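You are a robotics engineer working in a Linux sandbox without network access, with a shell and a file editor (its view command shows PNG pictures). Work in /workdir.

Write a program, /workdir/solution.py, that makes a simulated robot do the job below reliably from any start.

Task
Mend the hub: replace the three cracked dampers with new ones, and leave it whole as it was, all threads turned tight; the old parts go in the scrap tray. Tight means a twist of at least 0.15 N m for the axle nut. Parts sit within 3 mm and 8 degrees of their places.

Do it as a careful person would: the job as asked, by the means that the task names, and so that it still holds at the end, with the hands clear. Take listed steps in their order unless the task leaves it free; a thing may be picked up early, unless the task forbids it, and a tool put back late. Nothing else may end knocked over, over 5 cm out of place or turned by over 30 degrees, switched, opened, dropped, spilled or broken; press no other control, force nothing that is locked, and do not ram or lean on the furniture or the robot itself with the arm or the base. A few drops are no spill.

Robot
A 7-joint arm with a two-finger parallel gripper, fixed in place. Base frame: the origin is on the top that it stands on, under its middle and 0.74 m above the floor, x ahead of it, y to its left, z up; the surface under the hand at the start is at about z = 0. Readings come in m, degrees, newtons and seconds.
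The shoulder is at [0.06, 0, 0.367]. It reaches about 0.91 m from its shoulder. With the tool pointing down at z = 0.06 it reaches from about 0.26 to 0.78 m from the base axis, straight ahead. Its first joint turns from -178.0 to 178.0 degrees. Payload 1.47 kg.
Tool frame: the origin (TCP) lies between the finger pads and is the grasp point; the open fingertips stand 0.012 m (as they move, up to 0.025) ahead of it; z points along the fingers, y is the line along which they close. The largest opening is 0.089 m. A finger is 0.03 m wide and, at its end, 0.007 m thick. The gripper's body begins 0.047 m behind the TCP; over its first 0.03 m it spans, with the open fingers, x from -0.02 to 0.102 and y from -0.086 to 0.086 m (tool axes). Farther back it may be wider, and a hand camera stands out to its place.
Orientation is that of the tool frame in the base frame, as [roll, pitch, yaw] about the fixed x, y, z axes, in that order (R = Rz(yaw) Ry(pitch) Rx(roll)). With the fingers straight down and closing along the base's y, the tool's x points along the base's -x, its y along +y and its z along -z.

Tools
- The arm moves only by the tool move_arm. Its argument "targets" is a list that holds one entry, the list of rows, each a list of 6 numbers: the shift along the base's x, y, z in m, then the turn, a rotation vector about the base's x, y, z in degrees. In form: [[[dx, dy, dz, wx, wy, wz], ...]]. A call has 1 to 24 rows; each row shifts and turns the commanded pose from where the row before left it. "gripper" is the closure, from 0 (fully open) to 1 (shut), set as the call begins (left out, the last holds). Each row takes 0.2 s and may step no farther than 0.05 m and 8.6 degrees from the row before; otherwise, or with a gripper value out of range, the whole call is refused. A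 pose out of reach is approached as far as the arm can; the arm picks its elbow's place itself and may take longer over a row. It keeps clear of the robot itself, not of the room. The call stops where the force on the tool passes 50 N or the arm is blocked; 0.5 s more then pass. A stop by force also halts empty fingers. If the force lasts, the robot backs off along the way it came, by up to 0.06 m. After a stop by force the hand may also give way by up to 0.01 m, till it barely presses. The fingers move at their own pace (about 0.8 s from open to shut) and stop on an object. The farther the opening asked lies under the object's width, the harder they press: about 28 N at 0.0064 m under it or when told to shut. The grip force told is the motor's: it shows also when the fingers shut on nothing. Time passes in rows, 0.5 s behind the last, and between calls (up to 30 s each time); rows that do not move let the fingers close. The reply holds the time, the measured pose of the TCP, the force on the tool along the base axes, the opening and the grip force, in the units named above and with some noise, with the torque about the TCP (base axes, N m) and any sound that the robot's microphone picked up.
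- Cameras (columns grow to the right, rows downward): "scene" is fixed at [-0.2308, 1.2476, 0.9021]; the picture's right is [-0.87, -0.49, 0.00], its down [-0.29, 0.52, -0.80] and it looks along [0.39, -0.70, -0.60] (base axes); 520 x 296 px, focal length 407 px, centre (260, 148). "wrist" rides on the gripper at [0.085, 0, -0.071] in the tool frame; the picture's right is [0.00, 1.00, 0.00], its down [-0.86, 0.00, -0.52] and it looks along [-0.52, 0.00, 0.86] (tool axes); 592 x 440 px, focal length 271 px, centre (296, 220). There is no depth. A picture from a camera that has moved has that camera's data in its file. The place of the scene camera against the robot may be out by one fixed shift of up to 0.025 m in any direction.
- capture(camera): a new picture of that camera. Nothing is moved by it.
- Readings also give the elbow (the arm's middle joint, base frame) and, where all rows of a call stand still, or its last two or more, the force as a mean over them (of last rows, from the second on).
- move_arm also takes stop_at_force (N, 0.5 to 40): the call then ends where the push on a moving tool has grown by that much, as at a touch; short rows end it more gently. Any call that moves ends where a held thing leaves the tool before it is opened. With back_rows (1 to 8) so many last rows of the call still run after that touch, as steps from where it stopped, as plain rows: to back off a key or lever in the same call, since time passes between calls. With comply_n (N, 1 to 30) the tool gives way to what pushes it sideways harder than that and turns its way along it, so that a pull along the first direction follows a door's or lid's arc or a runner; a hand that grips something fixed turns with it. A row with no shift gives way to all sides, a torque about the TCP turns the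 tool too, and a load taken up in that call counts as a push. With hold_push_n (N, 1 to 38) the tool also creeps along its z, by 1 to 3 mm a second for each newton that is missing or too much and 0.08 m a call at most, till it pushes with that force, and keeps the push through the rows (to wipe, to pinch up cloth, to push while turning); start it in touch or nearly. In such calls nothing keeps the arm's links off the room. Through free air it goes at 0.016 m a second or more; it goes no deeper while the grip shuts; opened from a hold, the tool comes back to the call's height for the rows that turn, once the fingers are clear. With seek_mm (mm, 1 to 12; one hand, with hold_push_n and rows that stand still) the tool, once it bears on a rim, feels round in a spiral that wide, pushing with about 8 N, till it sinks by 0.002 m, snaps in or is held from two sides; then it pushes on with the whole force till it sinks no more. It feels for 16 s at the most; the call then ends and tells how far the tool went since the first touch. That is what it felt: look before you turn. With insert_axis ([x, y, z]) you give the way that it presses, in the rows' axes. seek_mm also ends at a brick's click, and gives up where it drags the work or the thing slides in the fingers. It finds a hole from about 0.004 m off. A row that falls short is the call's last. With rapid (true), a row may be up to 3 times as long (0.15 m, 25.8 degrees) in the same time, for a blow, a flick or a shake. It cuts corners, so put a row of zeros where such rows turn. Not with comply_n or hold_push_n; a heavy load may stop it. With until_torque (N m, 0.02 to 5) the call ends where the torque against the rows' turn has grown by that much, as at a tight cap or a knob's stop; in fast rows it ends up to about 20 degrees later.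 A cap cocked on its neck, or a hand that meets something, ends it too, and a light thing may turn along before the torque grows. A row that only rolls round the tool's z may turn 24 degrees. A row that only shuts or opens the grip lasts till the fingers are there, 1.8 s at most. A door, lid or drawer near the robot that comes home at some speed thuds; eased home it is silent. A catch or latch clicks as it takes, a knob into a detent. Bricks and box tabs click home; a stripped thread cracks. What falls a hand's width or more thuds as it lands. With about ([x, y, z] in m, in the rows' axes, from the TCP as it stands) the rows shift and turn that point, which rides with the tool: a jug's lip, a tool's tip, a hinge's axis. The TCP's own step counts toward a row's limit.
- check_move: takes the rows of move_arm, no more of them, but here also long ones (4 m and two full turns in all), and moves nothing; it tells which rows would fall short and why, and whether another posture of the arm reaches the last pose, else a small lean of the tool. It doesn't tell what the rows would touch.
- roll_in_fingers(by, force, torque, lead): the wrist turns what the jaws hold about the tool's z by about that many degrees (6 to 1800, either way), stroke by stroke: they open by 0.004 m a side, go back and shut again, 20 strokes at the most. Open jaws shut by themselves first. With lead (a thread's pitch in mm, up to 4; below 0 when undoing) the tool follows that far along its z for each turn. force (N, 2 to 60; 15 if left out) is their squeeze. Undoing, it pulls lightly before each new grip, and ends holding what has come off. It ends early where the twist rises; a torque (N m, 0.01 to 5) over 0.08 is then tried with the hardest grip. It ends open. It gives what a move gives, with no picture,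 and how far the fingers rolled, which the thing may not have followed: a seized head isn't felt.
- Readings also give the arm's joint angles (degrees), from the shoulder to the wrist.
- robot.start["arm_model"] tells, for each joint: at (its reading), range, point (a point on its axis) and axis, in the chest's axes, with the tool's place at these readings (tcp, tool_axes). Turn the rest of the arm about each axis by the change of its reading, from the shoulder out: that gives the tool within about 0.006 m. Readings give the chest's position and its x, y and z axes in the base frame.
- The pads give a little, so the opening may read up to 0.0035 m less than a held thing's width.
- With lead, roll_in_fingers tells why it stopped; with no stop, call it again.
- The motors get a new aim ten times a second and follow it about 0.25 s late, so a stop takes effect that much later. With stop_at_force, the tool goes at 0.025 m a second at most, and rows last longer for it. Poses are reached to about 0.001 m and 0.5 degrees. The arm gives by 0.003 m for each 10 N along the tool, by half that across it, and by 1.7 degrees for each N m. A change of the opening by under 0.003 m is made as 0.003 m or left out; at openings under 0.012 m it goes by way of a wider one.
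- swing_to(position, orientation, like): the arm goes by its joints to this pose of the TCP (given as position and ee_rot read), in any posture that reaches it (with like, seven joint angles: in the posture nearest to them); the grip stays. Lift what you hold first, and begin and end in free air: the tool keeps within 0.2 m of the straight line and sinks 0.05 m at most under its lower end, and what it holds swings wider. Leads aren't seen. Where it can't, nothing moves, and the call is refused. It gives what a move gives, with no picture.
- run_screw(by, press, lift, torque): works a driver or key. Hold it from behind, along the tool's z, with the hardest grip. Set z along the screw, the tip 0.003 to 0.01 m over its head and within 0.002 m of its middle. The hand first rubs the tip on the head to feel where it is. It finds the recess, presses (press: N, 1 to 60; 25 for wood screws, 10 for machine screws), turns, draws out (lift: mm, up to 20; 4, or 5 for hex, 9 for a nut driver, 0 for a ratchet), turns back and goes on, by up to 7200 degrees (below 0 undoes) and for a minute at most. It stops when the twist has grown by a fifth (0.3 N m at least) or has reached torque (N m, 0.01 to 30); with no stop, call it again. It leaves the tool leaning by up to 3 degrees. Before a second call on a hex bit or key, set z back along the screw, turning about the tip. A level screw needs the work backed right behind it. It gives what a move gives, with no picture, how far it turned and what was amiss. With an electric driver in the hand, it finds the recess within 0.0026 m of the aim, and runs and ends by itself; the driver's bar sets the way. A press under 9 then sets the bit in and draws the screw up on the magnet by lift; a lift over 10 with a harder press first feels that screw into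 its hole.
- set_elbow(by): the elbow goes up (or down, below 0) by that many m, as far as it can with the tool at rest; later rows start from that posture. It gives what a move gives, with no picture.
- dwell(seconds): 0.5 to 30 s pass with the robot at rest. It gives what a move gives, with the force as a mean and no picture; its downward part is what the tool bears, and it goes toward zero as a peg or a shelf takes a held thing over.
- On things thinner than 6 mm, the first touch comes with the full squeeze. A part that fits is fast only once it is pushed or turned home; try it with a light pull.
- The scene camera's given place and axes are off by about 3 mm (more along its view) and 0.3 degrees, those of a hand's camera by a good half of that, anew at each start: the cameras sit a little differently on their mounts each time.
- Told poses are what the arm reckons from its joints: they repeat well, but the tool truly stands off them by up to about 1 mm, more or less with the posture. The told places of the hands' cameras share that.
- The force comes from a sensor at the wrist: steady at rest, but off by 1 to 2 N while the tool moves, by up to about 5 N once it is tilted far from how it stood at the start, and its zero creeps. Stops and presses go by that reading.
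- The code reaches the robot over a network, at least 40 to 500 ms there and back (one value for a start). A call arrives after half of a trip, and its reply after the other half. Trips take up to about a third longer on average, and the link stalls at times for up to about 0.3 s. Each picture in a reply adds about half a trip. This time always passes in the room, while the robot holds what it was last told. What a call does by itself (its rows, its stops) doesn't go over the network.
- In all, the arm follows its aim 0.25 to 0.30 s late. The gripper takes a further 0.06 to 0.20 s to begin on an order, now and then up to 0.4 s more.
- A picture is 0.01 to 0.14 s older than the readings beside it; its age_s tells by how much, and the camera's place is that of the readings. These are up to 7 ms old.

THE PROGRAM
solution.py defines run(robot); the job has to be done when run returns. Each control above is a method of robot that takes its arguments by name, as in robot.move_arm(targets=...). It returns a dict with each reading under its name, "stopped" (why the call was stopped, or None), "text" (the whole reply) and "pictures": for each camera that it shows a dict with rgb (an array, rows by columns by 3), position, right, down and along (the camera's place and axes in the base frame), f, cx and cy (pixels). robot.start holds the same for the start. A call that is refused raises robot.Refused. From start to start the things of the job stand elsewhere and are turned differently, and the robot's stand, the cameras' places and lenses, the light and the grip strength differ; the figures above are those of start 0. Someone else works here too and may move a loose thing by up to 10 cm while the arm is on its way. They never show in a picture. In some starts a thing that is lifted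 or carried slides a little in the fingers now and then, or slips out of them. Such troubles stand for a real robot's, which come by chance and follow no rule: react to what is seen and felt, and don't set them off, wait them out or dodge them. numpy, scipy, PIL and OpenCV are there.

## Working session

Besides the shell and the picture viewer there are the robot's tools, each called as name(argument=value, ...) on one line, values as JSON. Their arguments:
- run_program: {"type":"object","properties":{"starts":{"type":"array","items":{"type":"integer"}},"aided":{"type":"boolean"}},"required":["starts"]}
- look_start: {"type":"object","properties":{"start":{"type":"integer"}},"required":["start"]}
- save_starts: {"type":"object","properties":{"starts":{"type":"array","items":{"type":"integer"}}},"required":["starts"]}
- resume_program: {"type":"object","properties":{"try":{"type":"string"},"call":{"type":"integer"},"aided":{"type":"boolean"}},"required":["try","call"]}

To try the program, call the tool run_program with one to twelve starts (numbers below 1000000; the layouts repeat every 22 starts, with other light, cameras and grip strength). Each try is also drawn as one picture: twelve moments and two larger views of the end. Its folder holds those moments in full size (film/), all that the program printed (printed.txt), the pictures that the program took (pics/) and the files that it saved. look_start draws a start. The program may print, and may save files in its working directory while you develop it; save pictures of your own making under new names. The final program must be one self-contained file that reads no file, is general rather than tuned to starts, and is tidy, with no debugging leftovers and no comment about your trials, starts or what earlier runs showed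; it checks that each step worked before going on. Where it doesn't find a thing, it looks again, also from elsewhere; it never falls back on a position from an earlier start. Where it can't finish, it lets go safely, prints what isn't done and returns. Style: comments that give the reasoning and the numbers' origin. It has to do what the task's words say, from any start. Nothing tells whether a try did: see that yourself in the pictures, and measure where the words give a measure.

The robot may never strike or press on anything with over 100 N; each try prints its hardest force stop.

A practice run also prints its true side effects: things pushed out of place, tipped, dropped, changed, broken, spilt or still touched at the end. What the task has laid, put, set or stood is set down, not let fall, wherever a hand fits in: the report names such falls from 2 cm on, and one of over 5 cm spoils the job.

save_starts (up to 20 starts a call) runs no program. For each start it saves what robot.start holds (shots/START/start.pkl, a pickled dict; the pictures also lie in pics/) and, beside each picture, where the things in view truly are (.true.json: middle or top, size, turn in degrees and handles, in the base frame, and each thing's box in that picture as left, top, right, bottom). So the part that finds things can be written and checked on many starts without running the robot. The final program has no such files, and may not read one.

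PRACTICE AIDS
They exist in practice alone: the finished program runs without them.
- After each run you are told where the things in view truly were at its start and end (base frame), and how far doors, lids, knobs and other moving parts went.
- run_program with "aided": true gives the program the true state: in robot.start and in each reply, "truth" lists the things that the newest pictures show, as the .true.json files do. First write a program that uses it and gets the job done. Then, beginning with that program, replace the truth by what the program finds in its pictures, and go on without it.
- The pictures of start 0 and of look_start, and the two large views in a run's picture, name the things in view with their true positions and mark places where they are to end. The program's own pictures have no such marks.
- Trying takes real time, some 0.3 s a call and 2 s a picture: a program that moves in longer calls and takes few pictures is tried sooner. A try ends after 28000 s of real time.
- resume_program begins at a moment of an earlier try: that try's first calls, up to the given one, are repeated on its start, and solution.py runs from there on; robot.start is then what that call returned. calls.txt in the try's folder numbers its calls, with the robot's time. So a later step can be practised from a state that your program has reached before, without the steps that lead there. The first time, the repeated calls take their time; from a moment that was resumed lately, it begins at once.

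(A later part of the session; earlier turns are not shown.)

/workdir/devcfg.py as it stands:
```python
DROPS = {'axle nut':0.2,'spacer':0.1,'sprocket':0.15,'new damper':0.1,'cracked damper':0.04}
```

```bash
cd /workdir; cat src/60_worker.py
```

```text
# ---------------------------------------------------------------------------------------------
# Taking parts up and setting them down.

PLAY = 0.016  # the jaws come and go this much wider than the part; at a pinch a third of it does
HOVER = 0.06  # from this far back the camera sees a part clear of the fingers
SIGHT = np.array([-0.33, 0, 0.944])  # the line of sight, in the tool's frame, that is best clear of them
FLAT = [0.003, 0.003, 0, 0, 0, 5]  # the slack of a part that lies on something level
LOOSE = [0.004, 0.004, 0.004, 8, 8, 8]  # and of one that may lean
BERTH = 0.018  # what a swing leaves between the hand and anything else
# What the hand leaves on its way in, by choice and at a pinch. From 0 down it may brush the soft
# cloth, and use up the padding round its links: that way ends at any touch.
MARGINS = (0.001, 0.0, -0.004)
SWEEP = (-150, 105)  # the headings between which the raised arm is clear of its mast
TOUCH = 4.0  # N; twice what the force reads wrong by in motion


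def play(margin):
    return PLAY if margin > 0 else PLAY / 3


def awkwardness(tool, side=0):
    """A cost that rises steeply toward the end of the wrist's range, where the camera points at the robot."""
    return 3 * (wrap(tool.yaw - azimuth(tool.p) - side) / 180) ** 4


def lowest_point(tool, opening):
    hand = placed(tool, hand_spheres(round(opening, 3)))
    return (hand[:, 2] - hand[:, 3]).min()


def seating_grasps(kind):
    """Poses of the tool, in the part's frame, with which the part can be put in its place."""
    above = [kind.holds[0][0][0], 0, kind.tips + fingertip(kind.width)]
    return [Pose(above, pointing_down(heading)) for heading in kind.headings]


def other_grasps(kind, pose):
    """Any grasp that leans by under 60 degrees: the tool's pose, the width, and the share of the hold that the pads cover."""
    for middle, axis, width, sides in kind.holds:
        middle, axis = pose @ middle, pose.R @ axis
        patch = np.array([(a, b) for a in np.linspace(-1, 1, 9) for b in np.linspace(-1, 1, 7)]) @ np.array(sides) @ pose.R.T
        if abs(axis[2]) > 0.65:
            continue
        # Up to 20 degrees askew the pads still hold by friction, so the jaws may also close level.
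        closings = [axis, unit(axis * [1, 1, 0])] if 0.2 < abs(axis[2]) < 0.35 else [axis]
        for y in np.vstack([closings, np.negative(closings)]):
            for pitch in range(-50, 51, 10):
                z = turn(y, pitch) @ (y * y[2] - UP) / np.sqrt(1 - y[2] ** 2)
                R = np.c_[np.cross(y, z), y, z]
                for aside in np.arange(-0.012, 0.013, 0.004):
                    for depth in np.arange(0.010, -0.006, -0.002):
                        x, _, ahead = (patch @ R + [aside, 0, -depth]).T
                        share = np.mean((np.abs(x) < 0.014) & (ahead < -0.001)) * abs(y @ axis) ** 8
                        if share > 0.2 and z[2] < -0.5:
                            yield Pose(middle - R @ [aside, 0, fingertip(width) - depth], R), width, share


def releases(kind, grip, width):
    """Ways to set down a part that is held so, best first: a cost, and the tool's pose over a place at the origin.

    A part that is let go within 30 degrees of a rest drops onto it (the spacer tips back up to 54, a damper up to 41).
    """
    found = []
    for pitch in range(-30, 61, 10):
        R = pointing_down(0, pitch)
        fall, regrips = kind.nearest_rest(R @ grip.R)
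        lean = angle_between(fall[2], UP)
        if lean < 6:
            R, lean = fall @ R, 0
        tool = kind.laid(R @ grip.R, np.zeros(3), 0) @ grip.inverse()
        drop = max(0, 0.0015 - lowest_point(tool, width))
        if lean <= 30 and drop < 0.01:
            found.append((10 * regrips + lean / 10 + abs(pitch) / 30 + 500 * drop, tool.shifted(drop * UP)))
    return sorted(found, key=lambda f: f[0])


def pushes(corners, direction):
    """Poses of the tool, each with a cost, that have the shut fingertips just behind a part and under its top."""
    middle, top = corners.mean(0), corners[:, 2].max()
    rear = middle + direction * ((corners - middle) @ direction).min()
    tips = box_corners(*finger_boxes(0)[0])[1::2, :] * [1, 1, 0]
    for lean, side in [(0, 0)] + [(lean, side) for lean in (15, 30) for side in range(0, 360, 45)]:
        for twist in range(-150, 151, 30):
            R = turn(level(side), lean) @ pointing_down(heading_of(direction) + twist)
            front = np.abs(tips @ R.T @ direction).max() + 0.003
            for z in (middle[2], top - 0.004):
                tip = np.append((rear - front * direction)[:2], z)
                yield lean + 1000 * z, Pose(tip - fingertip(0) * R[:, 2], R)


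class Worker:
    """Moves about the room, looks for parts, takes them up and sets them down."""

    def __init__(self, robot):
        self.arm, self.room = Arm(robot), Room()
        self.mount = None  # the camera's true seat, once it is measured
        self.held = self.grip = None  # the part in the jaws, and its pose in the tool's frame
        self.chosen, self.failed = None, []  # the tool's pose that is being tried, and those that went wrong
        self.balked = None  # where the held part could not be set down
        # Swings stay above this height: over the leaflet till that is found, then over all that is loose.
        self.lowest = 0.36

    def is_clear(self, spheres, margin, without):
        spheres = np.c_[spheres[:, :3], np.maximum(spheres[:, 3] + margin, 0)]
        return self.room.clearance(spheres, without, cloth=margin > 0) > 0 and not self.room.meets_wall(spheres)

    def is_free(self, tool, openings, margin, without=None):
        """Whether the arm reaches this pose, and keeps the margin there."""
        hand = np.vstack([hand_spheres(round(opening, 3)) for opening in openings])
        angles = self.arm.chain.solve(tool) if self.is_clear(placed(tool, hand), margin, without) else None
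        return is_plain(angles) and self.is_clear(self.arm.chain.spheres(angles, hand), margin, without)

    def can_enter(self, tool, width, margin=MARGINS[0], without=None):
        """Whether the hand is free at this pose and on its way in."""
        return all(self.is_free(backed_off(tool, back), (width, width + play(margin)), least, without)
                   for back, least in ((0, margin), (HOVER, max(margin, 0)), (HOVER / 3, margin)))

    def choose(self, options, suits):
        """Of (cost, tool pose, width), the cheapest that suits. What has failed twice is left out."""
        for _, tool, width in sorted(options, key=lambda option: option[0]):
            failures = sum(np.linalg.norm(tool.p - old.p) < 0.01 and np.abs(tool.R - old.R).max() < 0.2 for old in self.failed)
            if failures < 2 and suits(tool, width):
                self.chosen = tool
                return tool, width
        return None

    def lifted(self, pose, height, hand, seed=None):
        """The pose lifted to this height and till the hand is clear, and its joint angles.

        If need be it is drawn toward the middle of the arm's reach, 0.4 from the shoulder.
        """
        easier = np.sign(0.4 - span(pose.p, SHOULDER)) * level(azimuth(pose.p))
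        odd = None
        for shift in (0, 0.03, 0.08, 0.15):
            higher = pose.shifted(max(height - pose.p[2], 0) * UP + shift * easier)
            while self.room.clearance(placed(higher, hand), floor=self.lowest) < BERTH + 0.003:
                higher = higher.shifted(0.005 * UP)
            angles = self.arm.chain.solve(higher, seed)
            if is_plain(angles):
                return higher, angles
            if angles is not None and not odd:
                odd = higher, angles
        if not odd:
            raise Mishap('a place is out of reach')
        return odd

    def travel(self, goal, detour=True):
        """Go up, swing across and come down; as low as is clear, so that a part that slips has least far to fall."""
        hand = hand_spheres(round(self.arm.opening, 3))
        if self.held:
            hand = np.vstack([hand, placed(self.grip, np.array(filled(self.held.kind.low, self.held.kind.high, 0.025, 0)))])

        def is_wide(angles):
            """The robot itself keeps its links off its stand, but knows nothing of what it holds."""
            spheres = self.arm.chain.spheres(angles, hand)
            return min(self.room.clearance(spheres, self.room.stand, self.lowest), self.room.clearance(spheres[:len(hand)])) > BERTH

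        refusals = 0
        for height in np.arange(0.09, 0.6, 0.02):
            start, first = self.lifted(self.arm.aim, height, hand, self.arm.joints)
            end, last = self.lifted(goal, height, hand)
            # Each step of the check moves the hand by about 0.02 m.
            count = 2 + int(np.abs((last - first) / [1.5, 1.5, 2, 2, 4, 4, 10]).max())
            # A swing sinks by 0.05 at the most: from 0.5 up, whatever way the robot takes is over all things.
            if height > 0.5 or all(map(is_wide, np.linspace(first, last, count))):
                # Beside its mast the robot cuts the rise short; over the leaflet's top (0.27) it is high enough as it is.
                if np.linalg.norm(start.p - self.arm.aim.p) > 0.001 and self.arm.toward(start) and self.arm.pose.p[2] < 0.3:
                    raise Mishap('the hand was held up on its way')
                if self.arm.swing(end, last):
                    break
                refusals += 1
                if refusals == 2 and detour:
                    # Close to the robot one posture may not lead to the next: go by a plain one, out in the open.
                    toward = np.clip(azimuth(self.arm.aim.p), *SWEEP)
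                    self.travel(Pose(SHOULDER + 0.44 * level(toward) + 0.38 * UP, pointing_down(toward)), False)
                    return self.travel(goal, False)
                if refusals == 8:
                    raise Mishap('the arm finds no way')
        if np.linalg.norm(goal.p - end.p) > 0.001:
            self.arm.glide(goal, 0.03)

    def look(self):
        """A view with the hand blanked out. What it holds is measured first, as it may have slid."""
        view = View(self.arm.picture(), self.mount or Pose())
        blank_out_hand(view, self.arm.opening, 3 if self.mount else 8)
        if self.held:
            self.measure_grip(view)
            blank_out(view, view.tool @ self.grip @ self.held.kind.shape.corners, 3)
        return view

    def measure_grip(self, view):
        """Between flat pads a part can only slide along the tool's x and z and turn about its y."""
        kind, pose, axes = self.held.kind, view.tool @ self.grip, view.tool.R
        shape, middle = kind.held_shape, pose @ kind.middle
        steady = fit(shape, pose, [view], [0.001, 0.0005, 0.0003, 0.3, 1, 2], (4, 3, 2, 1.5), axes)[0]
        # Only the sprocket is so big that it also looks smaller when it has slid down.
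        turned = [Pose(middle - sunk * UP, turn(axes[:, 1], angle) @ pose.R) @ Pose(-kind.middle)
                  for angle in range(-30, 31, 10) for sunk in ((0, 0.005, 0.01) if kind is SPROCKET else (0,))]
        slid, rating = best_fit(shape, turned, [view], 0.012, [0.003, 0.0005, 0.003, 0.3, 6, 2], axes)
        # One picture tells the distance poorly, so a shift along the line of sight is no sign of a slide.
        aside = np.linalg.norm(np.cross(slid @ kind.middle - steady @ kind.middle, unit(middle - view.camera.p)))
        has_slid = (rating > max(kind.sure, 1.15 * rate(shape, steady, [view]))
                    and (aside > 0.001 or np.linalg.norm(rotation_vector(slid.R @ steady.R.T)) > 6))
        self.grip = view.tool.inverse() @ (slid if has_slid else steady)

    def look_at(self, point, distance, side=0):
        """Look at a point from above, with the camera to one side; the hand leans where it would not reach."""
        toward = azimuth(point)
        for more in (0, 0.06, 0.12, 0.2):
            for lean in (0, 15, 30, 45, 60):
                R = turn(level(toward + 90), -lean) @ pointing_down(toward + side)
                tool = Pose(point - R @ (CAMERA.p + (distance + more) * SIGHT), R)
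                if self.is_free(tool, [FULL_OPENING], 0.025):
                    self.travel(tool)
                    return self.look()
        return None

    def overview(self, toward):
        """Look over the bench from high up, as close to the robot (so off the walls) as the mast lets the arm come."""
        toward = np.clip(toward, *SWEEP)
        self.travel(Pose(SHOULDER + 0.44 * level(toward) + 0.5 * UP, pointing_down(toward, 35)))
        return self.look()

    def without_known(self, kind, views):
        """The views with the parts of this kind blanked out whose places are known."""
        views = [copy.deepcopy(view) for view in views if view]
        for part in self.room.parts():
            if part.kind is kind:
                for view in views:
                    blank_out(view, part.pose @ kind.shape.corners, 1)
        return views

    def sightings(self, kind, views):
        """Places on the bench where a part of this kind may be, each with how doubtful it is (0 to 1)."""
        for view in self.without_known(kind, views):
            if kind is SPROCKET:
                seen = [(pose @ kind.middle, 1) for z in (0, 0.03, 0.06) for pose in find_bolt_circle(view, z)[:1]]
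            else:
                seen = [(self.room.sighted(view.camera.p, place, kind.middle[2]), share)
                        for place, share in blobs(view, kind.colour, kind.middle[2], kind.areas)]
            yield from ((place, 1 - share) for place, share in seen if place is not None)

    def find(self, part, views=()):
        """Look for a part: in these views, round where it was last, then over the whole bench.

        A clear find ends the search; without one it goes on to the end, and the likeliest counts.
        """
        kind = part.kind
        guess = np.append(part.middle[:2], self.room.floor(part.middle))
        passed, finds = [other.middle for other in self.room.parts()], []

        def is_at(place, spread=0.0):
            rating, pose = self.examine(kind, place, spread)
            if rating > kind.sure:
                finds.append((rating - 0.05 * part.doubts_at(pose @ kind.middle), pose))
            return any(rating > kind.sure + 0.1 for rating, _ in finds)

        def is_in(views, most_doubt):
            seen = sorted(self.sightings(kind, views), key=lambda s: span(s[0], guess) + 0.5 * s[1])
            for place, _ in [s for s in seen if s[1] <= most_doubt or span(s[0], guess) < 0.08][:12]:
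                if all(span(place, other) > 0.015 for other in passed):
                    passed.append(place)
                    if is_at(place):
                        return True
            return False

        # Against the hub a part may make no patch of its own: there it is combed out by its edges.
        if not (is_in(views, 0.5) or any(is_in([self.look_at(guess, 0.33, side)], 0.5) for side in (0, 90))
                or is_at(guess, 0.08) or is_in([self.overview(azimuth(guess) + side) for side in (0, -35, 35)], 1.0) or finds):
            raise Mishap(f'the {kind.name} is not to be found')
        part.pose, part.known, part.fitted = max(finds, key=lambda find: find[0])[1], True, False

    def examine(self, kind, centre, spread):
        """Look round a place from two sides, which gives height and lean too. Gives the best rating and pose."""
        views = self.without_known(kind, [self.look_at(centre, 0.2 + spread / 2, side) for side in (-60, 60)])
        options = []
        for place in square(centre, spread, 0.04) if views else []:
            place[2] = self.room.floor(place) + kind.middle[2]
            pose, _ = best_fit(kind.shape, kind.attitudes(place), views, 0.02, LOOSE, rise=0.03, blur=2)
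            if self.is_decoy(kind, pose @ kind.middle):
                continue
            # Top and bottom look much alike unless the height is held. It is likeliest that a part
            # lies flat and right way up, so the other ways have to fit better by some hundredths.
            for face in (pose, kind.turned_over(pose)):
                for start, slack, odds in ((self.settled(kind, face), FLAT, 1), (face, LOOSE, 0.9)):
                    option = fit(kind.shape, start, views, slack)[0]
                    options.append((rate(kind.shape, option, views) * (odds - 0.05 * (option.tilt > 120)), option))
        return max(options, key=lambda option: option[0], default=(0, None))

    def is_decoy(self, kind, middle):
        """What seems to lie inside another part or on the leaflet is a piece of that.

        The sprocket's boss looks much like the spacer, which cannot lie nearer than 0.028 to its axis.
        """
        parts = self.room.parts()
        return (any(thing.gaps(middle[None])[0] < 0 for thing in parts + [self.room.leaflet])
                or any((kind, part.kind) == (SPACER, SPROCKET) and span(middle, part.middle) < 0.026 for part in parts))

    def settled(self, kind, pose):
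        """Where a part comes to rest from this pose."""
        middle = pose @ kind.middle
        pose = kind.laid(kind.nearest_rest(pose.R)[0] @ pose.R, middle, self.room.floor(middle))
        return kind.turned_over(pose) if kind.two_sided and pose.tilt > 120 else pose

    def confirm(self, part):
        """Look whether a loose part is still where it is thought to be, and correct its place."""
        pose, rating = best_fit(part.kind.shape, [part.pose], [self.look()], 0.008, FLAT)
        if rating > part.kind.sure:
            part.pose = pose
        # One that was found again where it could not be made out before merely shows badly from here.
        elif not part.doubts_at(part.middle):
            part.doubt()
            self.chosen = None
            raise Mishap(f'the {part.kind.name} is not where it was')

    def choose_grasp(self, part, side, goal):
        """A grasp that can seat the part if there is one, else the one that brings it nearest to upright.

        Gives the tool's pose in the part's frame, the width that is held, and the opening to come with.
        """
        kind = part.kind

        @functools.lru_cache
        def others():
            return [(cost + angle_between(tool.R[:, 2], -UP) / 30 + 2 * (1 - share) + awkwardness(tool), tool, width)
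                    for tool, width, share in other_grasps(kind, part.pose) if lowest_point(tool, width) > 0.001
                    for cost, _ in releases(kind, tool.inverse() @ part.pose, width)[:1]]

        # Over a pocket the camera sees best from outside, which is where a grasp with its x along the part's puts it.
        seating = [(awkwardness(part.pose @ grasp, side) + (awkwardness(goal @ grasp) if goal else 0)
                    + 0.5 * (kind is NEW_DAMPER and abs(grasp.yaw) > 90), part.pose @ grasp, kind.width)
                   for grasp in seating_grasps(kind)]
        for margin in MARGINS:
            suits = functools.partial(self.can_enter, margin=margin, without=part)
            choice = self.choose(seating, suits) or (kind is not SPROCKET and self.choose(others(), suits))
            if choice:
                return part.pose.inverse() @ choice[0], choice[1], choice[1] + play(margin)
        part.doubt()
        self.push_out(part)
        raise Mishap(f'the fingers cannot get at the {kind.name}')

    def push_out(self, part):
        """Push a part that is hemmed in to where it has more room."""
        corners = part.pose @ part.kind.shape.corners
        bottom = corners[:, 2].min()

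        def gap(way, height):
            return self.room.gaps(corners * [1, 1, 0] + way + (bottom + height) * UP, part).min()

        def is_open(way):
            """Whether the part keeps off its neighbours, and on what bears it."""
            return (all(gap(share * way, 0.01) > min(gap(0, 0.01), 0) - 0.003 for share in (0.2, 0.4, 0.7, 1))
                    and self.room.floor(part.middle + way) > bottom - 0.012)

        ways = filter(is_open, (length * level(heading) for length in (0.02, 0.04, 0.06) for heading in range(0, 360, 15)))
        for way in sorted(ways, key=lambda way: 0.1 * np.linalg.norm(way) - min(gap(way, 0.018), 0.04))[:20]:
            def suits(tool, width):
                return all(self.is_clear(placed(tool.shifted(share * way), hand_spheres(width)), MARGINS[-1], part)
                           for share in (0, 1, 0.5, 0.25, 0.75)) and self.can_enter(tool, width, MARGINS[-1], part)

            choice = self.choose([(cost, tool, 0) for cost, tool in pushes(corners, unit(way))], suits)
            if choice:
                self.travel(backed_off(choice[0], HOVER))
                self.arm.shut()
                self.arm.toward(choice[0], 0.004, stop_at_force=TOUCH)
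                if np.linalg.norm(choice[0].p - self.arm.pose.p) < 0.005:
                    self.arm.step(way, pace=0.003, stop_at_force=2 * TOUCH)
                    part.pose = part.pose.shifted(way)
                return

    def pinch(self, part, side=0, goal=None):
        """Shut the jaws on a part, by choice with the camera this far round from pointing outward, here and at its goal."""
        grasp, width, opening = self.choose_grasp(part, side, goal)
        self.travel(backed_off(part.pose @ grasp, HOVER))
        self.arm.open(opening)
        if not part.fitted:
            self.confirm(part)
        tool = part.pose @ grasp
        # The hand is in line with the part before the fingers get to it.
        if not self.arm.toward(backed_off(tool, 0.035), 0.005, stop_at_force=TOUCH):
            self.arm.toward(tool, 0.004, stop_at_force=TOUCH)
        # The pads give by up to 0.0035; the nut is 0.006 wider over its flange.
        if np.linalg.norm(tool.p - self.arm.pose.p) > 0.003 or not -0.004 < self.arm.shut() - width < 0.007:
            part.doubt()
            raise Mishap(f'the jaws missed the {part.kind.name}')

    def lift(self, part, height):
        """Lift the part in the jaws slowly, till its bottom is at this height."""
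        grip = self.arm.pose.inverse() @ part.pose
        self.held, self.grip = part, grip.shifted([0, -(grip @ part.kind.middle)[1], 0])
        part.known, part.fitted, part.fallen, part.doubts = False, False, False, []
        self.chosen = self.balked = None
        self.arm.glide(self.arm.aim.shifted((height - part.kind.bottom(part.pose)) * UP), 0.012)
        self.look()

    def held_bottom(self):
        return self.held.kind.bottom(self.arm.pose @ self.grip)

    def let_go(self):
        """Open the jaws and draw back; gives the part, at the pose that it was let go in."""
        part, self.held = self.held, None
        part.pose = self.arm.pose @ self.grip
        self.arm.open(self.arm.opening + PLAY)
        self.arm.glide(backed_off(self.arm.aim, HOVER), 0.015)
        return part

    def set_down(self, places):
        """Set the held part down at the best of (cost, place)."""
        kind, width = self.held.kind, self.arm.width

        def suits(tool, width):
            """The part, raised off its floor, keeps 0.006 from its neighbours; and once upright it can be taken for seating."""
            if self.room.gaps(tool @ self.grip @ kind.shape.corners + 0.008 * UP).min() < 0.006 or not self.can_enter(tool, width):
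                return False
            pose = self.settled(kind, tool @ self.grip)
            return kind is OLD_DAMPER or pose.tilt > 10 or any(
                self.can_enter(pose @ grasp, kind.width) for grasp in seating_grasps(kind))

        places = [(cost, place) for cost, place in places if self.balked is None or span(place, self.balked) > 0.04]
        options = [(cost + 10 * dearness + abs(side) / 300, Pose.upright(place, azimuth(place) + side) @ tool, width)
                   for cost, tool in releases(kind, self.grip, width)[:4]
                   for dearness, place in places[:60] for side in range(-150, 151, 15)]
        choice = self.choose(options, suits)
        if not choice:
            raise Mishap(f'there is no room for the {kind.name}')
        tool = choice[0]
        self.travel(tool.shifted(HOVER * UP))
        self.look()
        place = tool @ self.grip @ kind.middle
        if not self.arm.toward(tool.shifted(0.012 * UP), 0.005, stop_at_force=TOUCH):
            self.arm.toward(tool.shifted(-0.012 * UP), 0.002, stop_at_force=TOUCH)
        # An early touch at a second place too means that the part hangs lower than thought: it is down.
        if self.held_bottom() > self.room.floor(place) + 0.012 and self.balked is None:
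            self.balked = place
            raise Mishap(f'something is in the way of the {kind.name}')
        self.chosen = None
        part = self.let_go()
        part.pose, part.known = self.settled(kind, part.pose), True
        self.confirm(part)

    def recover(self):
        """After a mishap: keep hold of a part that is still in the jaws, else open them and draw back."""
        if self.chosen:
            self.failed.append(self.chosen)
        self.chosen, self.arm.width = None, 0.0
        if self.held and not self.arm.shut():
            self.held.pose, self.held.fallen = self.arm.pose @ self.grip, True
            self.held = None
        if not self.held:
            if self.arm.reply['finger_force'] > 2:
                self.arm.open(self.arm.opening + PLAY)
            if self.arm.pose.p[2] < 0.2:
                self.arm.toward(backed_off(self.arm.aim, 0.03), 0.015)
```

```bash
cd /workdir; cat src/70_job.py
```

```text
# ---------------------------------------------------------------------------------------------
# The job.

LEAD = 0.00125  # the axle's thread rises this much in a turn
# The nut is turned in strokes from one side of the wrist's range to the other, by whole flats.
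STROKE = 240
# Parts have about 0.0008 of room in their places: feeling round in steps of 0.0011 cannot miss.
NUDGES = 0.0011 * np.array(sorted(((x, y, 0) for x in range(-3, 4) for y in range(-1, 2)),
                                  key=lambda n: n[0] ** 2 + 1.5 * n[1] ** 2)[:15])


class HubJob(Worker):
    def __init__(self, robot):
        super().__init__(robot)
        self.hub, self.tray, self.board = (
            self.room.add(Thing(blocks, Pose(), False)) for blocks in (HUB_BLOCKS, TRAY_BLOCKS, BOARD_BLOCKS))
        self.nut, self.spacer, self.sprocket, *dampers = (
            self.room.add(Part(kind)) for kind in [NUT, SPACER, SPROCKET] + 3 * [OLD_DAMPER] + 3 * [NEW_DAMPER])
        self.cracked, self.spares = dampers[:3], dampers[3:]
        self.overviews = []
        # Where each part belongs, in the hub's frame.
        self.homes = {part: Pose(z * UP) for part, z in
                      ((self.nut, NUT_SEAT), (self.spacer, SPACER_SEAT), (self.sprocket, SPROCKET_SEAT))}
        for k, pair in enumerate(zip(self.cracked, self.spares)):
            self.homes.update(dict.fromkeys(pair, Pose.upright(POCKET_RADIUS * level(120 * k) + POCKET_FLOOR * UP, 120 * k)))

    def steps(self):
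        """The spares are found before the hub is opened, so that it is not left open for want of them."""
        def each(verb, action, parts):
            return [(verb.format(part.kind.name), functools.partial(action, part)) for part in parts]

        stack = [self.nut, self.spacer, self.sprocket]
        return ([('find the things', self.survey), ('measure the hub', self.measure_hub)]
                + each('find a {}', self.find_spare, self.spares)
                + each('take the {} off', self.put_aside, stack)
                + [('find the pockets', self.find_pockets)]
                + each('put a {} in the tray', self.scrap, self.cracked)
                + each('fit a {}', self.fit_part, self.spares)
                + each('put the {} back', self.fit_part, stack[:0:-1])
                + [('screw the axle nut on tight', self.screw_on), ('check the tray', self.check_scrap)])

    def home(self, part):
        return self.hub.pose @ self.homes[part]

    # -- Finding

    def survey(self):
        """Find the hub by its ring of bolts, and round it the tray, the board and the leaflet."""
        start = azimuth(self.arm.pose.p)
        sides = iter((0, 30, -30, 60, -60, 90, -90, 15, -15))
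        while not self.hub.known:
            side = next(sides, None)
            if side is None:
                raise Mishap('the hub is not to be found')
            view = self.overview(start + side)
            self.overviews.append(view)
            for pose in find_bolt_circle(view, SPROCKET_SEAT)[:1]:
                self.hub.pose, rating, _ = fit(CLOSED_HUB, pose.shifted(-SPROCKET_SEAT * UP), [view], FLAT)
                self.hub.known = rating > 0.4
        hub, shift = self.hub.pose.p, 3 * len(self.overviews) % 11
        self.overviews += [self.overview(azimuth(hub) + side + shift) for side in (-40, -5, 30)]
        self.room.map_bench(self.overviews)
        for thing, finder in ((self.tray, find_tray), (self.board, find_board), (self.room.leaflet, find_leaflet)):
            thing.pose, score = finder(self.overviews, hub, 0.45)
            thing.known = score > 1.0
        if not (self.tray.known and self.board.known and self.room.leaflet.known):
            raise Mishap('the tray, the board or the leaflet is not to be found')
        self.lowest = 0.045

    def measure_hub(self):
        """Views from all round and from two heights agree only with the camera's true seat, so they give that too."""
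        views, centre = [], self.hub.pose.p
        for height, side in ((0.30, 0), (0.17, -90), (0.17, 0), (0.17, 90)):
            self.travel(Pose(centre + height * UP, pointing_down(azimuth(centre) + side)))
            views.append(self.look())
        pose, rating, mount = fit(CLOSED_HUB, self.hub.pose, views, [0.005, 0.005, 0, 0, 0, 3], (10, 8, 6, 4, 3, 2, 1.5),
                                  mount_slack=[0.002, 0.002, 0.003, 0.2, 0.2, 0.2])
        if rating < 0.5:
            raise Mishap('the hub does not look as it should')
        self.hub.pose, self.mount = pose, mount
        for part in (self.spacer, self.sprocket):
            part.pose, part.known, part.fitted = self.home(part), True, True
        if not self.is_fitted(self.nut, views):
            raise Mishap('the axle nut is not to be seen')

    def is_fitted(self, part, views):
        """Whether the views show the part in its place (the nut: anywhere on the thread)."""
        kind, home = part.kind, self.home(part)
        poses = [home]
        if part is self.nut:
            poses = [home @ Pose.upright(z * UP, yaw) for z in (0, 0.004, 0.008, 0.013) for yaw in range(-30, 30, 10)]
        pose, rating = best_fit(kind.fitted_shape, poses, views, 0.001, [0.0005, 0.0005, 0.002, 0, 0, 3])
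        is_down = part is self.nut or pose.p[2] < home.p[2] + 0.003
        part.known = part.fitted = rating > kind.sure and span(pose.p, home.p) < 0.003 and is_down
        if part.fitted:
            part.pose = Pose([*home.p[:2], max(pose.p[2], home.p[2])], pose.R) if part is self.nut else home
        return part.fitted

    def hub_views(self):
        return [view for view in (self.look_at(self.hub.pose.p + 0.08 * UP, 0.19, side) for side in (-60, 60)) if view]

    def locate_part(self, part):
        """Make sure that a part's place is known. One that was lost over the hub may have dropped into its place."""
        if part.known or part is self.held:
            return
        if span(part.pose.p, self.hub.pose.p) < 0.08:
            self.is_fitted(part, self.hub_views())
            # Steel on steel, the spacer is hard to tell from the bearing under it: the jaws feel for it.
            if part is self.spacer and part.known:
                with contextlib.suppress(Mishap):
                    self.pinch(part)
                self.recover()
        if not part.known:
            self.find(part)

    def find_spare(self, part):
        part.pose = self.board.pose
        self.find(part, self.overviews)

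    def find_pockets(self):
        """The pockets lie under every other bolt of the sprocket: the cracked dampers show which."""
        views = self.hub_views()

        def rating(hub):
            return sum(rate(OLD_DAMPER.fitted_shape, hub @ self.homes[part], views) for part in self.cracked)

        other = self.hub.pose @ Pose.upright((0, 0, 0), 60)
        if rating(other) > rating(self.hub.pose):
            self.hub.pose, self.homes[self.sprocket] = other, Pose.upright(SPROCKET_SEAT * UP, -60)
        for part in self.cracked:
            part.pose = self.home(part)
        if not any([self.is_fitted(part, views) for part in self.cracked]):
            raise Mishap('the cracked dampers are not to be seen')

    # -- Taking apart

    def take(self, part):
        """Have the part in hand, clear of the hub."""
        if part is self.held:
            return
        on_axle = span(part.pose.p, self.hub.pose.p) < 0.005
        if part is self.nut and part.fitted:
            self.pinch(part, -STROKE / 2)
            self.unscrew()
        else:
            self.pinch(part, goal=self.home(part) if part.kind in (NEW_DAMPER, SPROCKET) else None)
        self.lift(part, AXLE_TOP + 0.01 if on_axle else part.kind.bottom(part.pose) + 0.035)

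    def park(self, shunned=()):
        """Set the held part down on the bare bench, by choice well off these things."""
        radius = np.abs(self.held.kind.high[:2]).max()
        self.set_down(self.room.free_places(radius, self.hub.pose.p, [thing.pose.p for thing in shunned]))

    def put_aside(self, part):
        self.locate_part(part)
        if part is self.held or self.hub.gaps(part.middle[None])[0] < 0.04 + part.kind.high[0]:
            self.take(part)
            # It stays there for long, so it leaves the hand room at the hub and at the other loose parts.
            self.park([self.hub] + [other for other in self.room.parts() if not other.fitted])

    def in_tray(self, part):
        x, y, z = self.tray.pose.inverse() @ part.middle
        return part.known and abs(x) < 0.09 and abs(y) < 0.07 and z < TRAY_RIM

    def locate_tray(self):
        """The tray is loose, and may have been moved with all that is in it. Gives the view of it."""
        before = self.tray.pose
        view = self.look_at(before.p, 0.3) or self.overview(azimuth(before.p))
        pose, score = find_tray([view], before.p, 0.15)
        pose = Pose.upright(pose.p, before.yaw + wrap(pose.yaw - before.yaw, 180))
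        if score > 1.0:
            for part in filter(self.in_tray, self.homes):
                part.pose = pose @ before.inverse() @ part.pose
            self.tray.pose = pose
        return view

    def scrap(self, part):
        if self.held is None or self.balked is not None:
            self.locate_tray()
        self.locate_part(part)
        if self.in_tray(part) and part.may_stay:
            return
        self.take(part)
        # The tray's ends are filled first, which leaves most room for the fingers.
        spots = [(abs(y) / 2 - abs(x), self.tray.pose @ [x, y, TRAY_FLOOR])
                 for x in np.linspace(-0.06, 0.06, 9) for y in np.linspace(-0.04, 0.04, 5)]
        self.set_down(spots)
        if not self.in_tray(part):
            raise Mishap('a cracked damper is not in the tray')

    # -- Putting together

    def can_seat(self):
        """Whether the held part sits about as in a seating grasp, so that the fingers will clear the hub."""
        tool, wanted = self.grip.inverse(), seating_grasps(self.held.kind)[0]
        facing = any(abs(wrap(tool.yaw - heading)) < 15 for heading in self.held.kind.headings)
        return (facing and angle_between(tool.R[:, 2], -UP) < 12 and span(tool.p, wanted.p) < 0.01
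                and -0.004 < tool.p[2] - wanted.p[2] < 0.008 and abs(self.arm.width - self.held.kind.width) < 0.004)

    def take_for_seating(self, part):
        """A part that lies badly or far off is first set down nearer and more upright; twice is enough for any."""
        for _ in range(4):
            self.take(part)
            if self.can_seat():
                return
            self.park()
        raise Mishap(f'the {part.kind.name} will not come upright')

    def seat(self, goal, entry, depth):
        """Lower the held part till its bottom is at `depth` or under; at the height `entry` it goes in or meets a rim."""
        def tool(height, nudge=(0, 0, 0), yaw=0):
            pose = Pose([*goal.p[:2], height], turn(UP, yaw) @ goal.R) @ self.grip.inverse()
            return pose.shifted(pose.R @ nudge)

        def goes_down(height, *offsets):
            self.arm.toward(tool(height + 0.005, *offsets), 0.004, stop_at_force=TOUCH + 4)
            self.arm.toward(tool(goal.p[2] - 0.006, *offsets), 0.002, stop_at_force=push)
            # A part that seems to stand high may have slid down in the fingers.
            if self.held_bottom() > depth:
                self.look()
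            return self.held_bottom() < depth

        part = self.held
        # The sprocket's lugs may rub in the dampers' slots; a light part would turn in the fingers under more than a touch.
        push = 3 * TOUCH if part is self.sprocket else TOUCH
        self.travel(tool(entry + 0.015))
        self.look()
        if not self.can_seat():
            raise Mishap(f'the {part.kind.name} has slid in the fingers')
        for nudge in NUDGES:
            if goes_down(entry, nudge):
                return
            if part is self.sprocket and self.held_bottom() < DAMPER_TOP + 0.003:
                # It is on the axle, but its lugs have missed the dampers' slots. It looks the
                # same when turned by 60 degrees, so after a fall it may be out by that much.
                other = -60 * np.sign(wrap(self.arm.pose.yaw - azimuth(goal.p)))
                for yaw in np.add.outer([0, 2.5, -2.5], [other, 0]).ravel():
                    self.arm.toward(self.arm.aim.shifted((DAMPER_TOP + 0.005 - self.held_bottom()) * UP), 0.004)
                    if goes_down(DAMPER_TOP, nudge, yaw):
                        return
                break
        # Set down and taken anew, the part sits in the fingers as it should.
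        self.park()
        raise Mishap(f'the {part.kind.name} does not go in')

    def round_goal(self, part, side):
        """The place of a part that fits at any yaw, turned so that the camera comes to this side."""
        centre = self.home(part).p
        return Pose.upright(centre, azimuth(centre) + side - self.grip.inverse().yaw)

    def fit_part(self, part):
        self.locate_part(part)
        if part.fitted and part.may_stay:
            return
        self.take_for_seating(part)
        goal = self.round_goal(part, 0) if part is self.spacer else self.home(part)
        self.seat(goal, HUB_TOP if part in self.spares else AXLE_TOP, goal.p[2] + 0.0025)
        self.let_go()
        if not self.is_fitted(part, [self.look()]):
            raise Mishap(f'the {part.kind.name} does not sit as it should')

    # -- The nut

    def turn_nut(self, degrees, pace, **options):
        """Turn the nut (anticlockwise from above), following its thread. Tells whether the turn was stopped."""
        grip = self.arm.pose.inverse() @ self.nut.pose
        stopped = self.arm.step(LEAD * degrees / 360 * UP, degrees * UP, turn_pace=pace, rapid=True, **options)
        self.nut.pose = self.arm.pose @ grip
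        return stopped

    def regrip_nut(self, side):
        """Open, turn by whole flats till the camera is at this side, and shut again."""
        back = 60 * round((side - wrap(self.arm.pose.yaw - azimuth(self.arm.pose.p))) / 60)
        self.arm.open(NUT.width + PLAY)
        self.arm.step(rotation=back * UP, turn_pace=24)
        if abs(self.arm.shut() - NUT.width) > 0.004:
            self.nut.known = False
            raise Mishap('the jaws missed the axle nut')

    def nut_holds(self):
        """Pull by 0.003: the arm gives that much for 10 N, and a free nut weighs next to nothing."""
        before = self.arm.load()
        self.arm.step(0.003 * UP)
        holds = before - self.arm.load() > 3
        self.arm.step(-0.003 * UP)
        return holds

    def unscrew(self):
        """Ends with the nut free in the jaws. The thread holds it for about 0.008 of the axle."""
        for stroke in range(14):
            if stroke:
                self.regrip_nut(-STROKE / 2)
                self.turn_nut(STROKE, 24)
            else:
                self.turn_nut(24, 4)
                self.turn_nut(STROKE - 24, 24)
            if self.nut.pose.p[2] > NUT_SEAT + 0.005 and not self.nut_holds():
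                return
        self.nut.known = False
        raise Mishap('the axle nut does not come off')

    def screw_on(self):
        nut = self.nut
        self.locate_part(nut)
        if not nut.fitted:
            self.take_for_seating(nut)
            self.seat(self.round_goal(nut, STROKE / 2), AXLE_TOP, AXLE_TOP - 0.006)
            # Let go and taken anew, the nut is on the tool's axis.
            self.let_go()
            if not self.is_fitted(nut, self.hub_views()):
                raise Mishap('the axle nut is not on the axle')
        self.pinch(nut, STROKE / 2)
        self.arm.step(-0.001 * UP)
        for stroke in range(16):
            if stroke:
                self.regrip_nut(STROKE / 2)
            flats = self.arm.opening
            stopped = self.turn_nut(-STROKE, 12, until_torque=0.2)
            if (stopped or self.arm.opening > flats + 0.001) and self.tighten(flats):
                break
        else:
            nut.known = False
            raise Mishap('the axle nut does not tighten')
        self.arm.open(NUT.width + PLAY)
        self.arm.glide(backed_off(self.arm.aim, HOVER), 0.015)
        if not self.is_fitted(nut, self.hub_views()):
            raise Mishap('the axle nut is not to be seen')
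        # A nut that binds in the upper half of its way is cocked on the thread.
        if nut.pose.p[2] > NUT_SEAT + 0.0035:
            self.put_aside(nut)
            raise Mishap('the axle nut binds before it is down')

    def tighten(self, flats):
        """Turn on in small steps till the nut's corners pry the jaws apart, which takes about 0.3 N m."""
        twists = []
        while len(twists) < 3 or (len(twists) < 8 and self.arm.opening < flats + 0.0007):
            self.turn_nut(-2.5, 2.5)
            twists.append(self.arm.reply['moment'][2])
        # One reading is good to 0.07 N m, the mean of three to 0.04: the 0.15 that is asked is then sure.
        return np.mean(twists[-3:]) > 0.23

    def check_scrap(self):
        view = self.locate_tray()
        for part in self.cracked:
            if part.known:
                part.pose, rating = best_fit(part.kind.shape, [part.pose], [view], 0.008, FLAT)
                part.known = rating > part.kind.sure
        for part in self.cracked:
            if not self.in_tray(part):
                self.scrap(part)

    # -- The whole

    def persist(self, step):
        """Try a step till it works, 15 times at the most. Gives what went wrong last, or None."""
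        trouble = None
        for _ in range(15):
            try:
                if trouble:
                    self.recover()
                step()
                return None
            except (Mishap, self.arm.robot.Refused) as mishap:
                trouble = mishap
        return trouble

    def stand_back(self):
        """Set down what is still held, and lift the hand clear."""
        if self.persist(lambda: self.held and self.park()) and self.held:
            self.arm.step(-self.held_bottom() * UP, pace=0.004, stop_at_force=TOUCH)
            self.let_go()
        self.arm.toward(self.lifted(self.arm.aim, 0.25, hand_spheres(FULL_OPENING), self.arm.joints)[0])


def run(robot):
    job = HubJob(robot)
    steps = job.steps()
    for i, (_, step) in enumerate(steps):
        trouble = job.persist(step)
        if trouble:
            print(f'Stopped, as {trouble}. Not done:', '; '.join(name for name, _ in steps[i:]))
            job.persist(job.recover)
            break
    else:
        print('The hub is mended.')
    job.persist(job.stand_back)
```

```bash
cd /workdir; cat dev.py; ls runs | tail -15; ls runs/046_start1001 | head -30
```

```text
# ===================================== development harness =====================================
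import pickle, os, sys, traceback
EXTRA = PREP = None
DROPS = None       # {kind name: chance per carry}
RESUME = None      # path of a state file
STOP_AFTER = None  # index of the last step
exec(open('/workdir/devcfg.py').read()) if os.path.exists('/workdir/devcfg.py') else None
T0 = time.time()
LOG = open('log.txt', 'w', buffering=1)
D = dict(n=0, t=0, depth=0, truth=[], pics=0, job=None, notes=[])
def log(*a): print('%6.1f %4d' % (D['t'], D['n']), '  ' * D['depth'], *a, file=LOG)
def fp(p): return '(%.1f %.1f %.1f | y%.1f t%.1f)' % (*(p.p * 1000), p.yaw, p.tilt)
def fg(p): return '(%.2f %.2f %.2f | %s)' % (*(p.p * 1000), rotation_vector(p.R @ np.diag([1., -1, -1]) @ turn(UP, -round(heading_of((p.R @ np.diag([1., -1, -1]))[:, 0]) / 15) * 15)).round(1))
NAMES = {'spacer': 'spacer collar', 'sprocket': 'rear sprocket'}
def truth_of(kind, pose):
    mid = pose @ kind.middle
    c = [t for t in D['truth'] if t['name'] == NAMES.get(kind.name, kind.name) and 'centre' in t]
    if not c: return ''
    t = min(c, key=lambda t: np.linalg.norm(t['centre'] - mid))
    return 'TRUTH d=%s yaw %s tilt %s' % (((mid - t['centre']) * 1000).round(1), t['yaw'], t['tilt'])
RNG = np.random.default_rng()
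def dropping(robot, name, kw):
    job = D['job']
    if not (DROPS and job and job.held and job.arm.width and name in ('swing_to', 'move_arm') and 'gripper' not in kw): return None
    if D.get('carried') is not job.held:
        D['carried'] = job.held
        D['countdown'] = RNG.choice([0, 1, 2, 2, 2, 2, 3, 4, 5]) if RNG.random() < DROPS.get(job.held.kind.name, 0) else -1
    D['countdown'] -= 1
    if D['countdown'] != -1 or (name == 'move_arm' and job.held.kind is SPROCKET and job.held.kind.bottom(job.arm.pose @ job.grip) < 0.02): return None
    u = RNG.uniform(0.1, 1); D['carried'] = None
    if name == 'swing_to':
        pose = job.arm.chain.forward(job.arm.joints + u * (np.array(kw['like']) - job.arm.joints))[0]
        robot.swing_to(position=pose.p.tolist(), orientation=Rotation.from_matrix(pose.R).as_euler('xyz', degrees=True).tolist(), like=(job.arm.joints + u * (np.array(kw['like']) - job.arm.joints)).tolist())
        d = np.array(kw['position']) - pose.p; d = d / max(np.linalg.norm(d), 0.08) * 0.02
        rows = [[*d[:2].round(4).tolist(), 0, 0, 0, 0]] * 3
    else:
        rows = kw['targets'][0]
        robot.move_arm(**{**kw, 'targets': [rows[:max(1, int(u * len(rows)))]]}); rows = [[0] * 6]
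    r0 = robot.move_arm(targets=[rows], gripper=max(0, 1 - (job.arm.opening + 0.004) / FULL_OPENING))
    r = robot.move_arm(targets=[[[0] * 6]], gripper=1.0); D['n'] += 2; r['stopped'] = 'injected'
    D['notes'].append('DROP %s z%.0f r%.0f' % (job.held.kind.name, 1000 * job.held.kind.bottom(Pose(r0['position'], job.arm.pose.R) @ job.grip), 1000 * span(r0['position'], job.hub.pose.p))); log('!!!!', D['notes'][-1])
    return r
class Spy:
    def __init__(s, robot): s._r = robot; s.start = robot.start; s.Refused = robot.Refused
    def __getattr__(s, name):
        f = getattr(s._r, name)
        def call(**kw):
            try: r = dropping(s._r, name, kw) or f(**kw)
            except s._r.Refused as e:
                log('REFUSED', name, str(e)[:30], *[np.round(v, 2 if k == 'position' else 0) for k, v in kw.items() if k != 'targets']); D['notes'].append('#%d REF' % D['n']); raise
            D['n'] += 1
            if 'truth' in r: D['truth'] = r['truth']
            if name == 'capture':
                job = D['job']; D['pics'] += 1
                pic = dict(r['pictures']['wrist']); pic.pop('rgb')
                pickle.dump(dict(pic=pic, truth=r.get('truth'), opening=job.arm.opening, n=D['n'], mount=job.mount and (job.mount.p, job.mount.R),
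                                 held=job.held and job.held.kind.name, grip=job.held and (job.grip.p, job.grip.R)), open('v%04d.pkl' % D['n'], 'wb'))
                log('capture')
            else:
                D['t'] = r['t']
                extra = [l for l in r['text'].split('\n') if not l.startswith(('t:', 'position', 'ee_rot', 'force', 'mean force', 'moment', 'grip_w', 'finger_f', 'joint angles', 'elbow', 'chest', 'joints allow', 'stops so far'))]
                arg = {k: round(v, 2) for k, v in kw.items() if k not in ('targets', 'position', 'orientation', 'like')}
                if 'targets' in kw:
                    rows = np.array(kw['targets'][0]); arg['d'] = '%dx %s %s' % (len(rows), (rows.sum(0)[:3] * 1000).round(1), rows.sum(0)[3:].round(1))
                if 'like' in kw: arg['dq'] = int(np.abs(np.array(kw['like']) - r['joint angles']).max()); arg['q'] = np.round(r['joint angles']).astype(int).tolist()
                D['line'] = ('.', name, ' '.join('%s=%s' % x for x in arg.items()), '->', (np.array(r['position']) * 1000).round(1), 'F', r.get('mean force', r['force']), 'Mz', r['moment'][2], 'w', r['grip_width'], 'ff', r['finger_force'], ' '.join(extra).replace('the force on the tool changed by as much', 'TOUCH')[:150])
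            return r
        return call
_note = Arm.note
def note(self, reply, aim):
    try: _note(self, reply, aim)
    finally:
        line = D.pop('line', None)
        if line: log(*line[:5], 'e', ((self.pose.p - self.aim.p) * 1000).round(1), *line[5:])
Arm.note = note
def traced(cls, name, after=None):
    f = getattr(cls, name)
    def g(self, *a, **k):
        log(name, *[x.kind.name for x in a if isinstance(x, Part)], *[np.round(x, 3) for x in a if isinstance(x, (np.ndarray, float, int))])
        D['depth'] += 1
        try:
            r = f(self, *a, **k)
            if after: log('=', after(self, r, *a))
            return r
        except Mishap as e:
            if not getattr(e, 'logged', 0):
                log('MISHAP', e); e.logged = 1; D['notes'].append('%.0fs #%d %s: %s' % (D['t'], D['n'], name, e))
            if sum('not to be found' in n for n in D['notes']) > 2: raise RuntimeError('lost for good')
            if len(D['notes']) > 4 and len({n.split(': ')[-1] for n in D['notes'][-5:]}) == 1 and 'get at' not in str(e) or time.time() - T0 > 2400: raise RuntimeError('stuck')
            raise
        finally: D['depth'] -= 1
    setattr(cls, name, g)
_best_fit, _fit = best_fit, fit
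def best_fit(shape, poses, views, *a, **k):
    r = _best_fit(shape, poses, views, *a, **k); (r[1] > 0.25 or 'blur' not in k) and log('  best_fit', fp(r[0]), 'rating %.2f' % r[1]); return r
def _wrap_finder(f):
    def g(*a):
        r = f(*a); log(f.__name__, fp(r[0]), 'score %.2f' % r[1]); return r
    return g
find_tray, find_board, find_leaflet = map(_wrap_finder, (find_tray, find_board, find_leaflet))
_part = lambda s, r, part, *a: '%s %s %s' % (r if r is not None else '', fp(part.pose), truth_of(part.kind, part.pose))
for _n in ('confirm', 'find'): traced(Worker, _n, _part)
traced(Worker, 'examine', lambda s, r, kind, *a: 'rating %.2f %s %s' % (r[0], r[1] and fp(r[1]), r[1] and truth_of(kind, r[1])))
traced(HubJob, 'is_fitted', _part)
traced(Worker, 'measure_grip', lambda s, r, v: '%s rate %.2f %s' % (fg(s.grip), rate(s.held.kind.held_shape, v.tool @ s.grip, [v]), truth_of(s.held.kind, v.tool @ s.grip)))
traced(Worker, 'choose_grasp', lambda s, r, *a: '%s w %.3f open %.3f' % (fp(r[0]), r[1], r[2]))
traced(HubJob, 'measure_hub', lambda s, r: '%s mount %s %s' % (fp(s.hub.pose), (s.mount.p * 1000).round(1), rotation_vector(s.mount.R).round(2)))
traced(HubJob, 'seat', lambda s, r, goal, *a: 'above goal %.1f' % ((s.held_bottom() - goal.p[2]) * 1000))
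traced(Worker, 'held_bottom', lambda s, r: '%.1f' % (r * 1000))
traced(Worker, 'let_go', lambda s, r: D.update(carried=None) or '')
for _n in ('push_out', 'pinch', 'lift', 'set_down', 'recover'): traced(Worker, _n)
for _n in ('survey', 'find_pockets', 'put_aside', 'scrap', 'fit_part', 'screw_on', 'check_scrap', 'locate_tray', 'locate_part', 'unscrew', 'take_for_seating'): traced(HubJob, _n)
for _n in ('nut_holds', 'tighten', 'can_seat'): traced(HubJob, _n, lambda s, r, *a: r)
def _things(job): return [(t.pose.p, t.pose.R, t.known, getattr(t, 'fitted', None)) for t in job.room.things]
def save_state(job, i):
    st = dict(v2=1, i=i, n=D['n'], things=_things(job), mount=job.mount and (job.mount.p, job.mount.R), lowest=job.lowest, bare=np.packbits(job.room.bare),
              to_cloth=job.room.to_cloth.astype('f2'), to_edge=job.room.to_edge.astype('f2'), start={k: v for k, v in D['start'].items() if k != 'pictures'},
              aim=(job.arm.aim.p, job.arm.aim.R), homes=[(h.p, h.R) for h in job.homes.values()], reply={k: v for k, v in job.arm.reply.items() if k != 'pictures'})
    import gzip; pickle.dump(st, gzip.open('state%02d.pk' % i, 'wb'))
def load_state(job, st):
    if 'v2' not in st: st['things'].insert(1, st['things'].pop(4))
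    for t, (p, R, known, fitted) in zip(job.room.things, st['things']):
        t.pose, t.known = Pose(p, R), known
        if fitted is not None: t.fitted = fitted
    job.mount = st['mount'] and Pose(*st['mount']); job.lowest = st['lowest']; room = job.room
    room.bare = np.unpackbits(st['bare'])[:room.bare.size].reshape(room.bare.shape) > 0
    room.to_cloth, room.to_edge = st['to_cloth'].astype(float), st['to_edge'].astype(float)
    for k, h in zip(list(job.homes), st['homes']): job.homes[k] = Pose(*h)
    job.arm.note(st['reply'], Pose(*st['aim']))
def run(robot):
    spy = Spy(robot); first = 0
    if RESUME:
        import gzip; st = pickle.load(gzip.open(RESUME)); spy.start = st['start']; D['n'] = st['n']; first = st['i']
    D['start'] = spy.start
    job = D['job'] = HubJob(spy)
    if RESUME:
        load_state(job, st)
        if 'joint angles' in robot.start: job.arm.note(robot.start, None)
        if PREP: PREP(job)
    steps = job.steps()
    try:
        if EXTRA: EXTRA(job); return
        for i, (name, step) in enumerate(steps):
            if i < first: continue
            if STOP_AFTER is not None and i > STOP_AFTER: break
            save_state(job, i); log('#### STEP', i, name)
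            trouble = job.persist(step)
            if trouble:
                print('STOPPED at step', i, name, ':', trouble); job.persist(job.recover); break
        else: print('MENDED')
        save_state(job, 99)
        job.persist(job.stand_back)
    except Exception:
        log(traceback.format_exc()); print(traceback.format_exc()[-900:])
    print('; '.join(n for i, n in enumerate(D['notes']) if not (i and 'slipped' in n and 'DROP' in D['notes'][i - 1]) and not (i and n.split(' ', 2)[-1] == D['notes'][i - 1].split(' ', 2)[-1]))[:500])
037_start67
037_start69
043_start60
044_start60
045_start60
046_start1001
046_start1020
046_start1024
046_start1039
046_start1050
046_start1063
046_start1081
046_start1082
046_start1084
046_start66
calls.txt
film
film.png
log.txt
pics
printed.txt
solution.py
state00.pk
v0002.pkl
v0004.pkl
v0006.pkl
v0008.pkl
v0010.pkl
v0012.pkl
v0014.pkl
v0016.pkl
v0018.pkl
v0020.pkl
v0022.pkl
v0024.pkl
v0026.pkl
v0028.pkl
v0030.pkl
v0032.pkl
v0034.pkl
v0036.pkl
```

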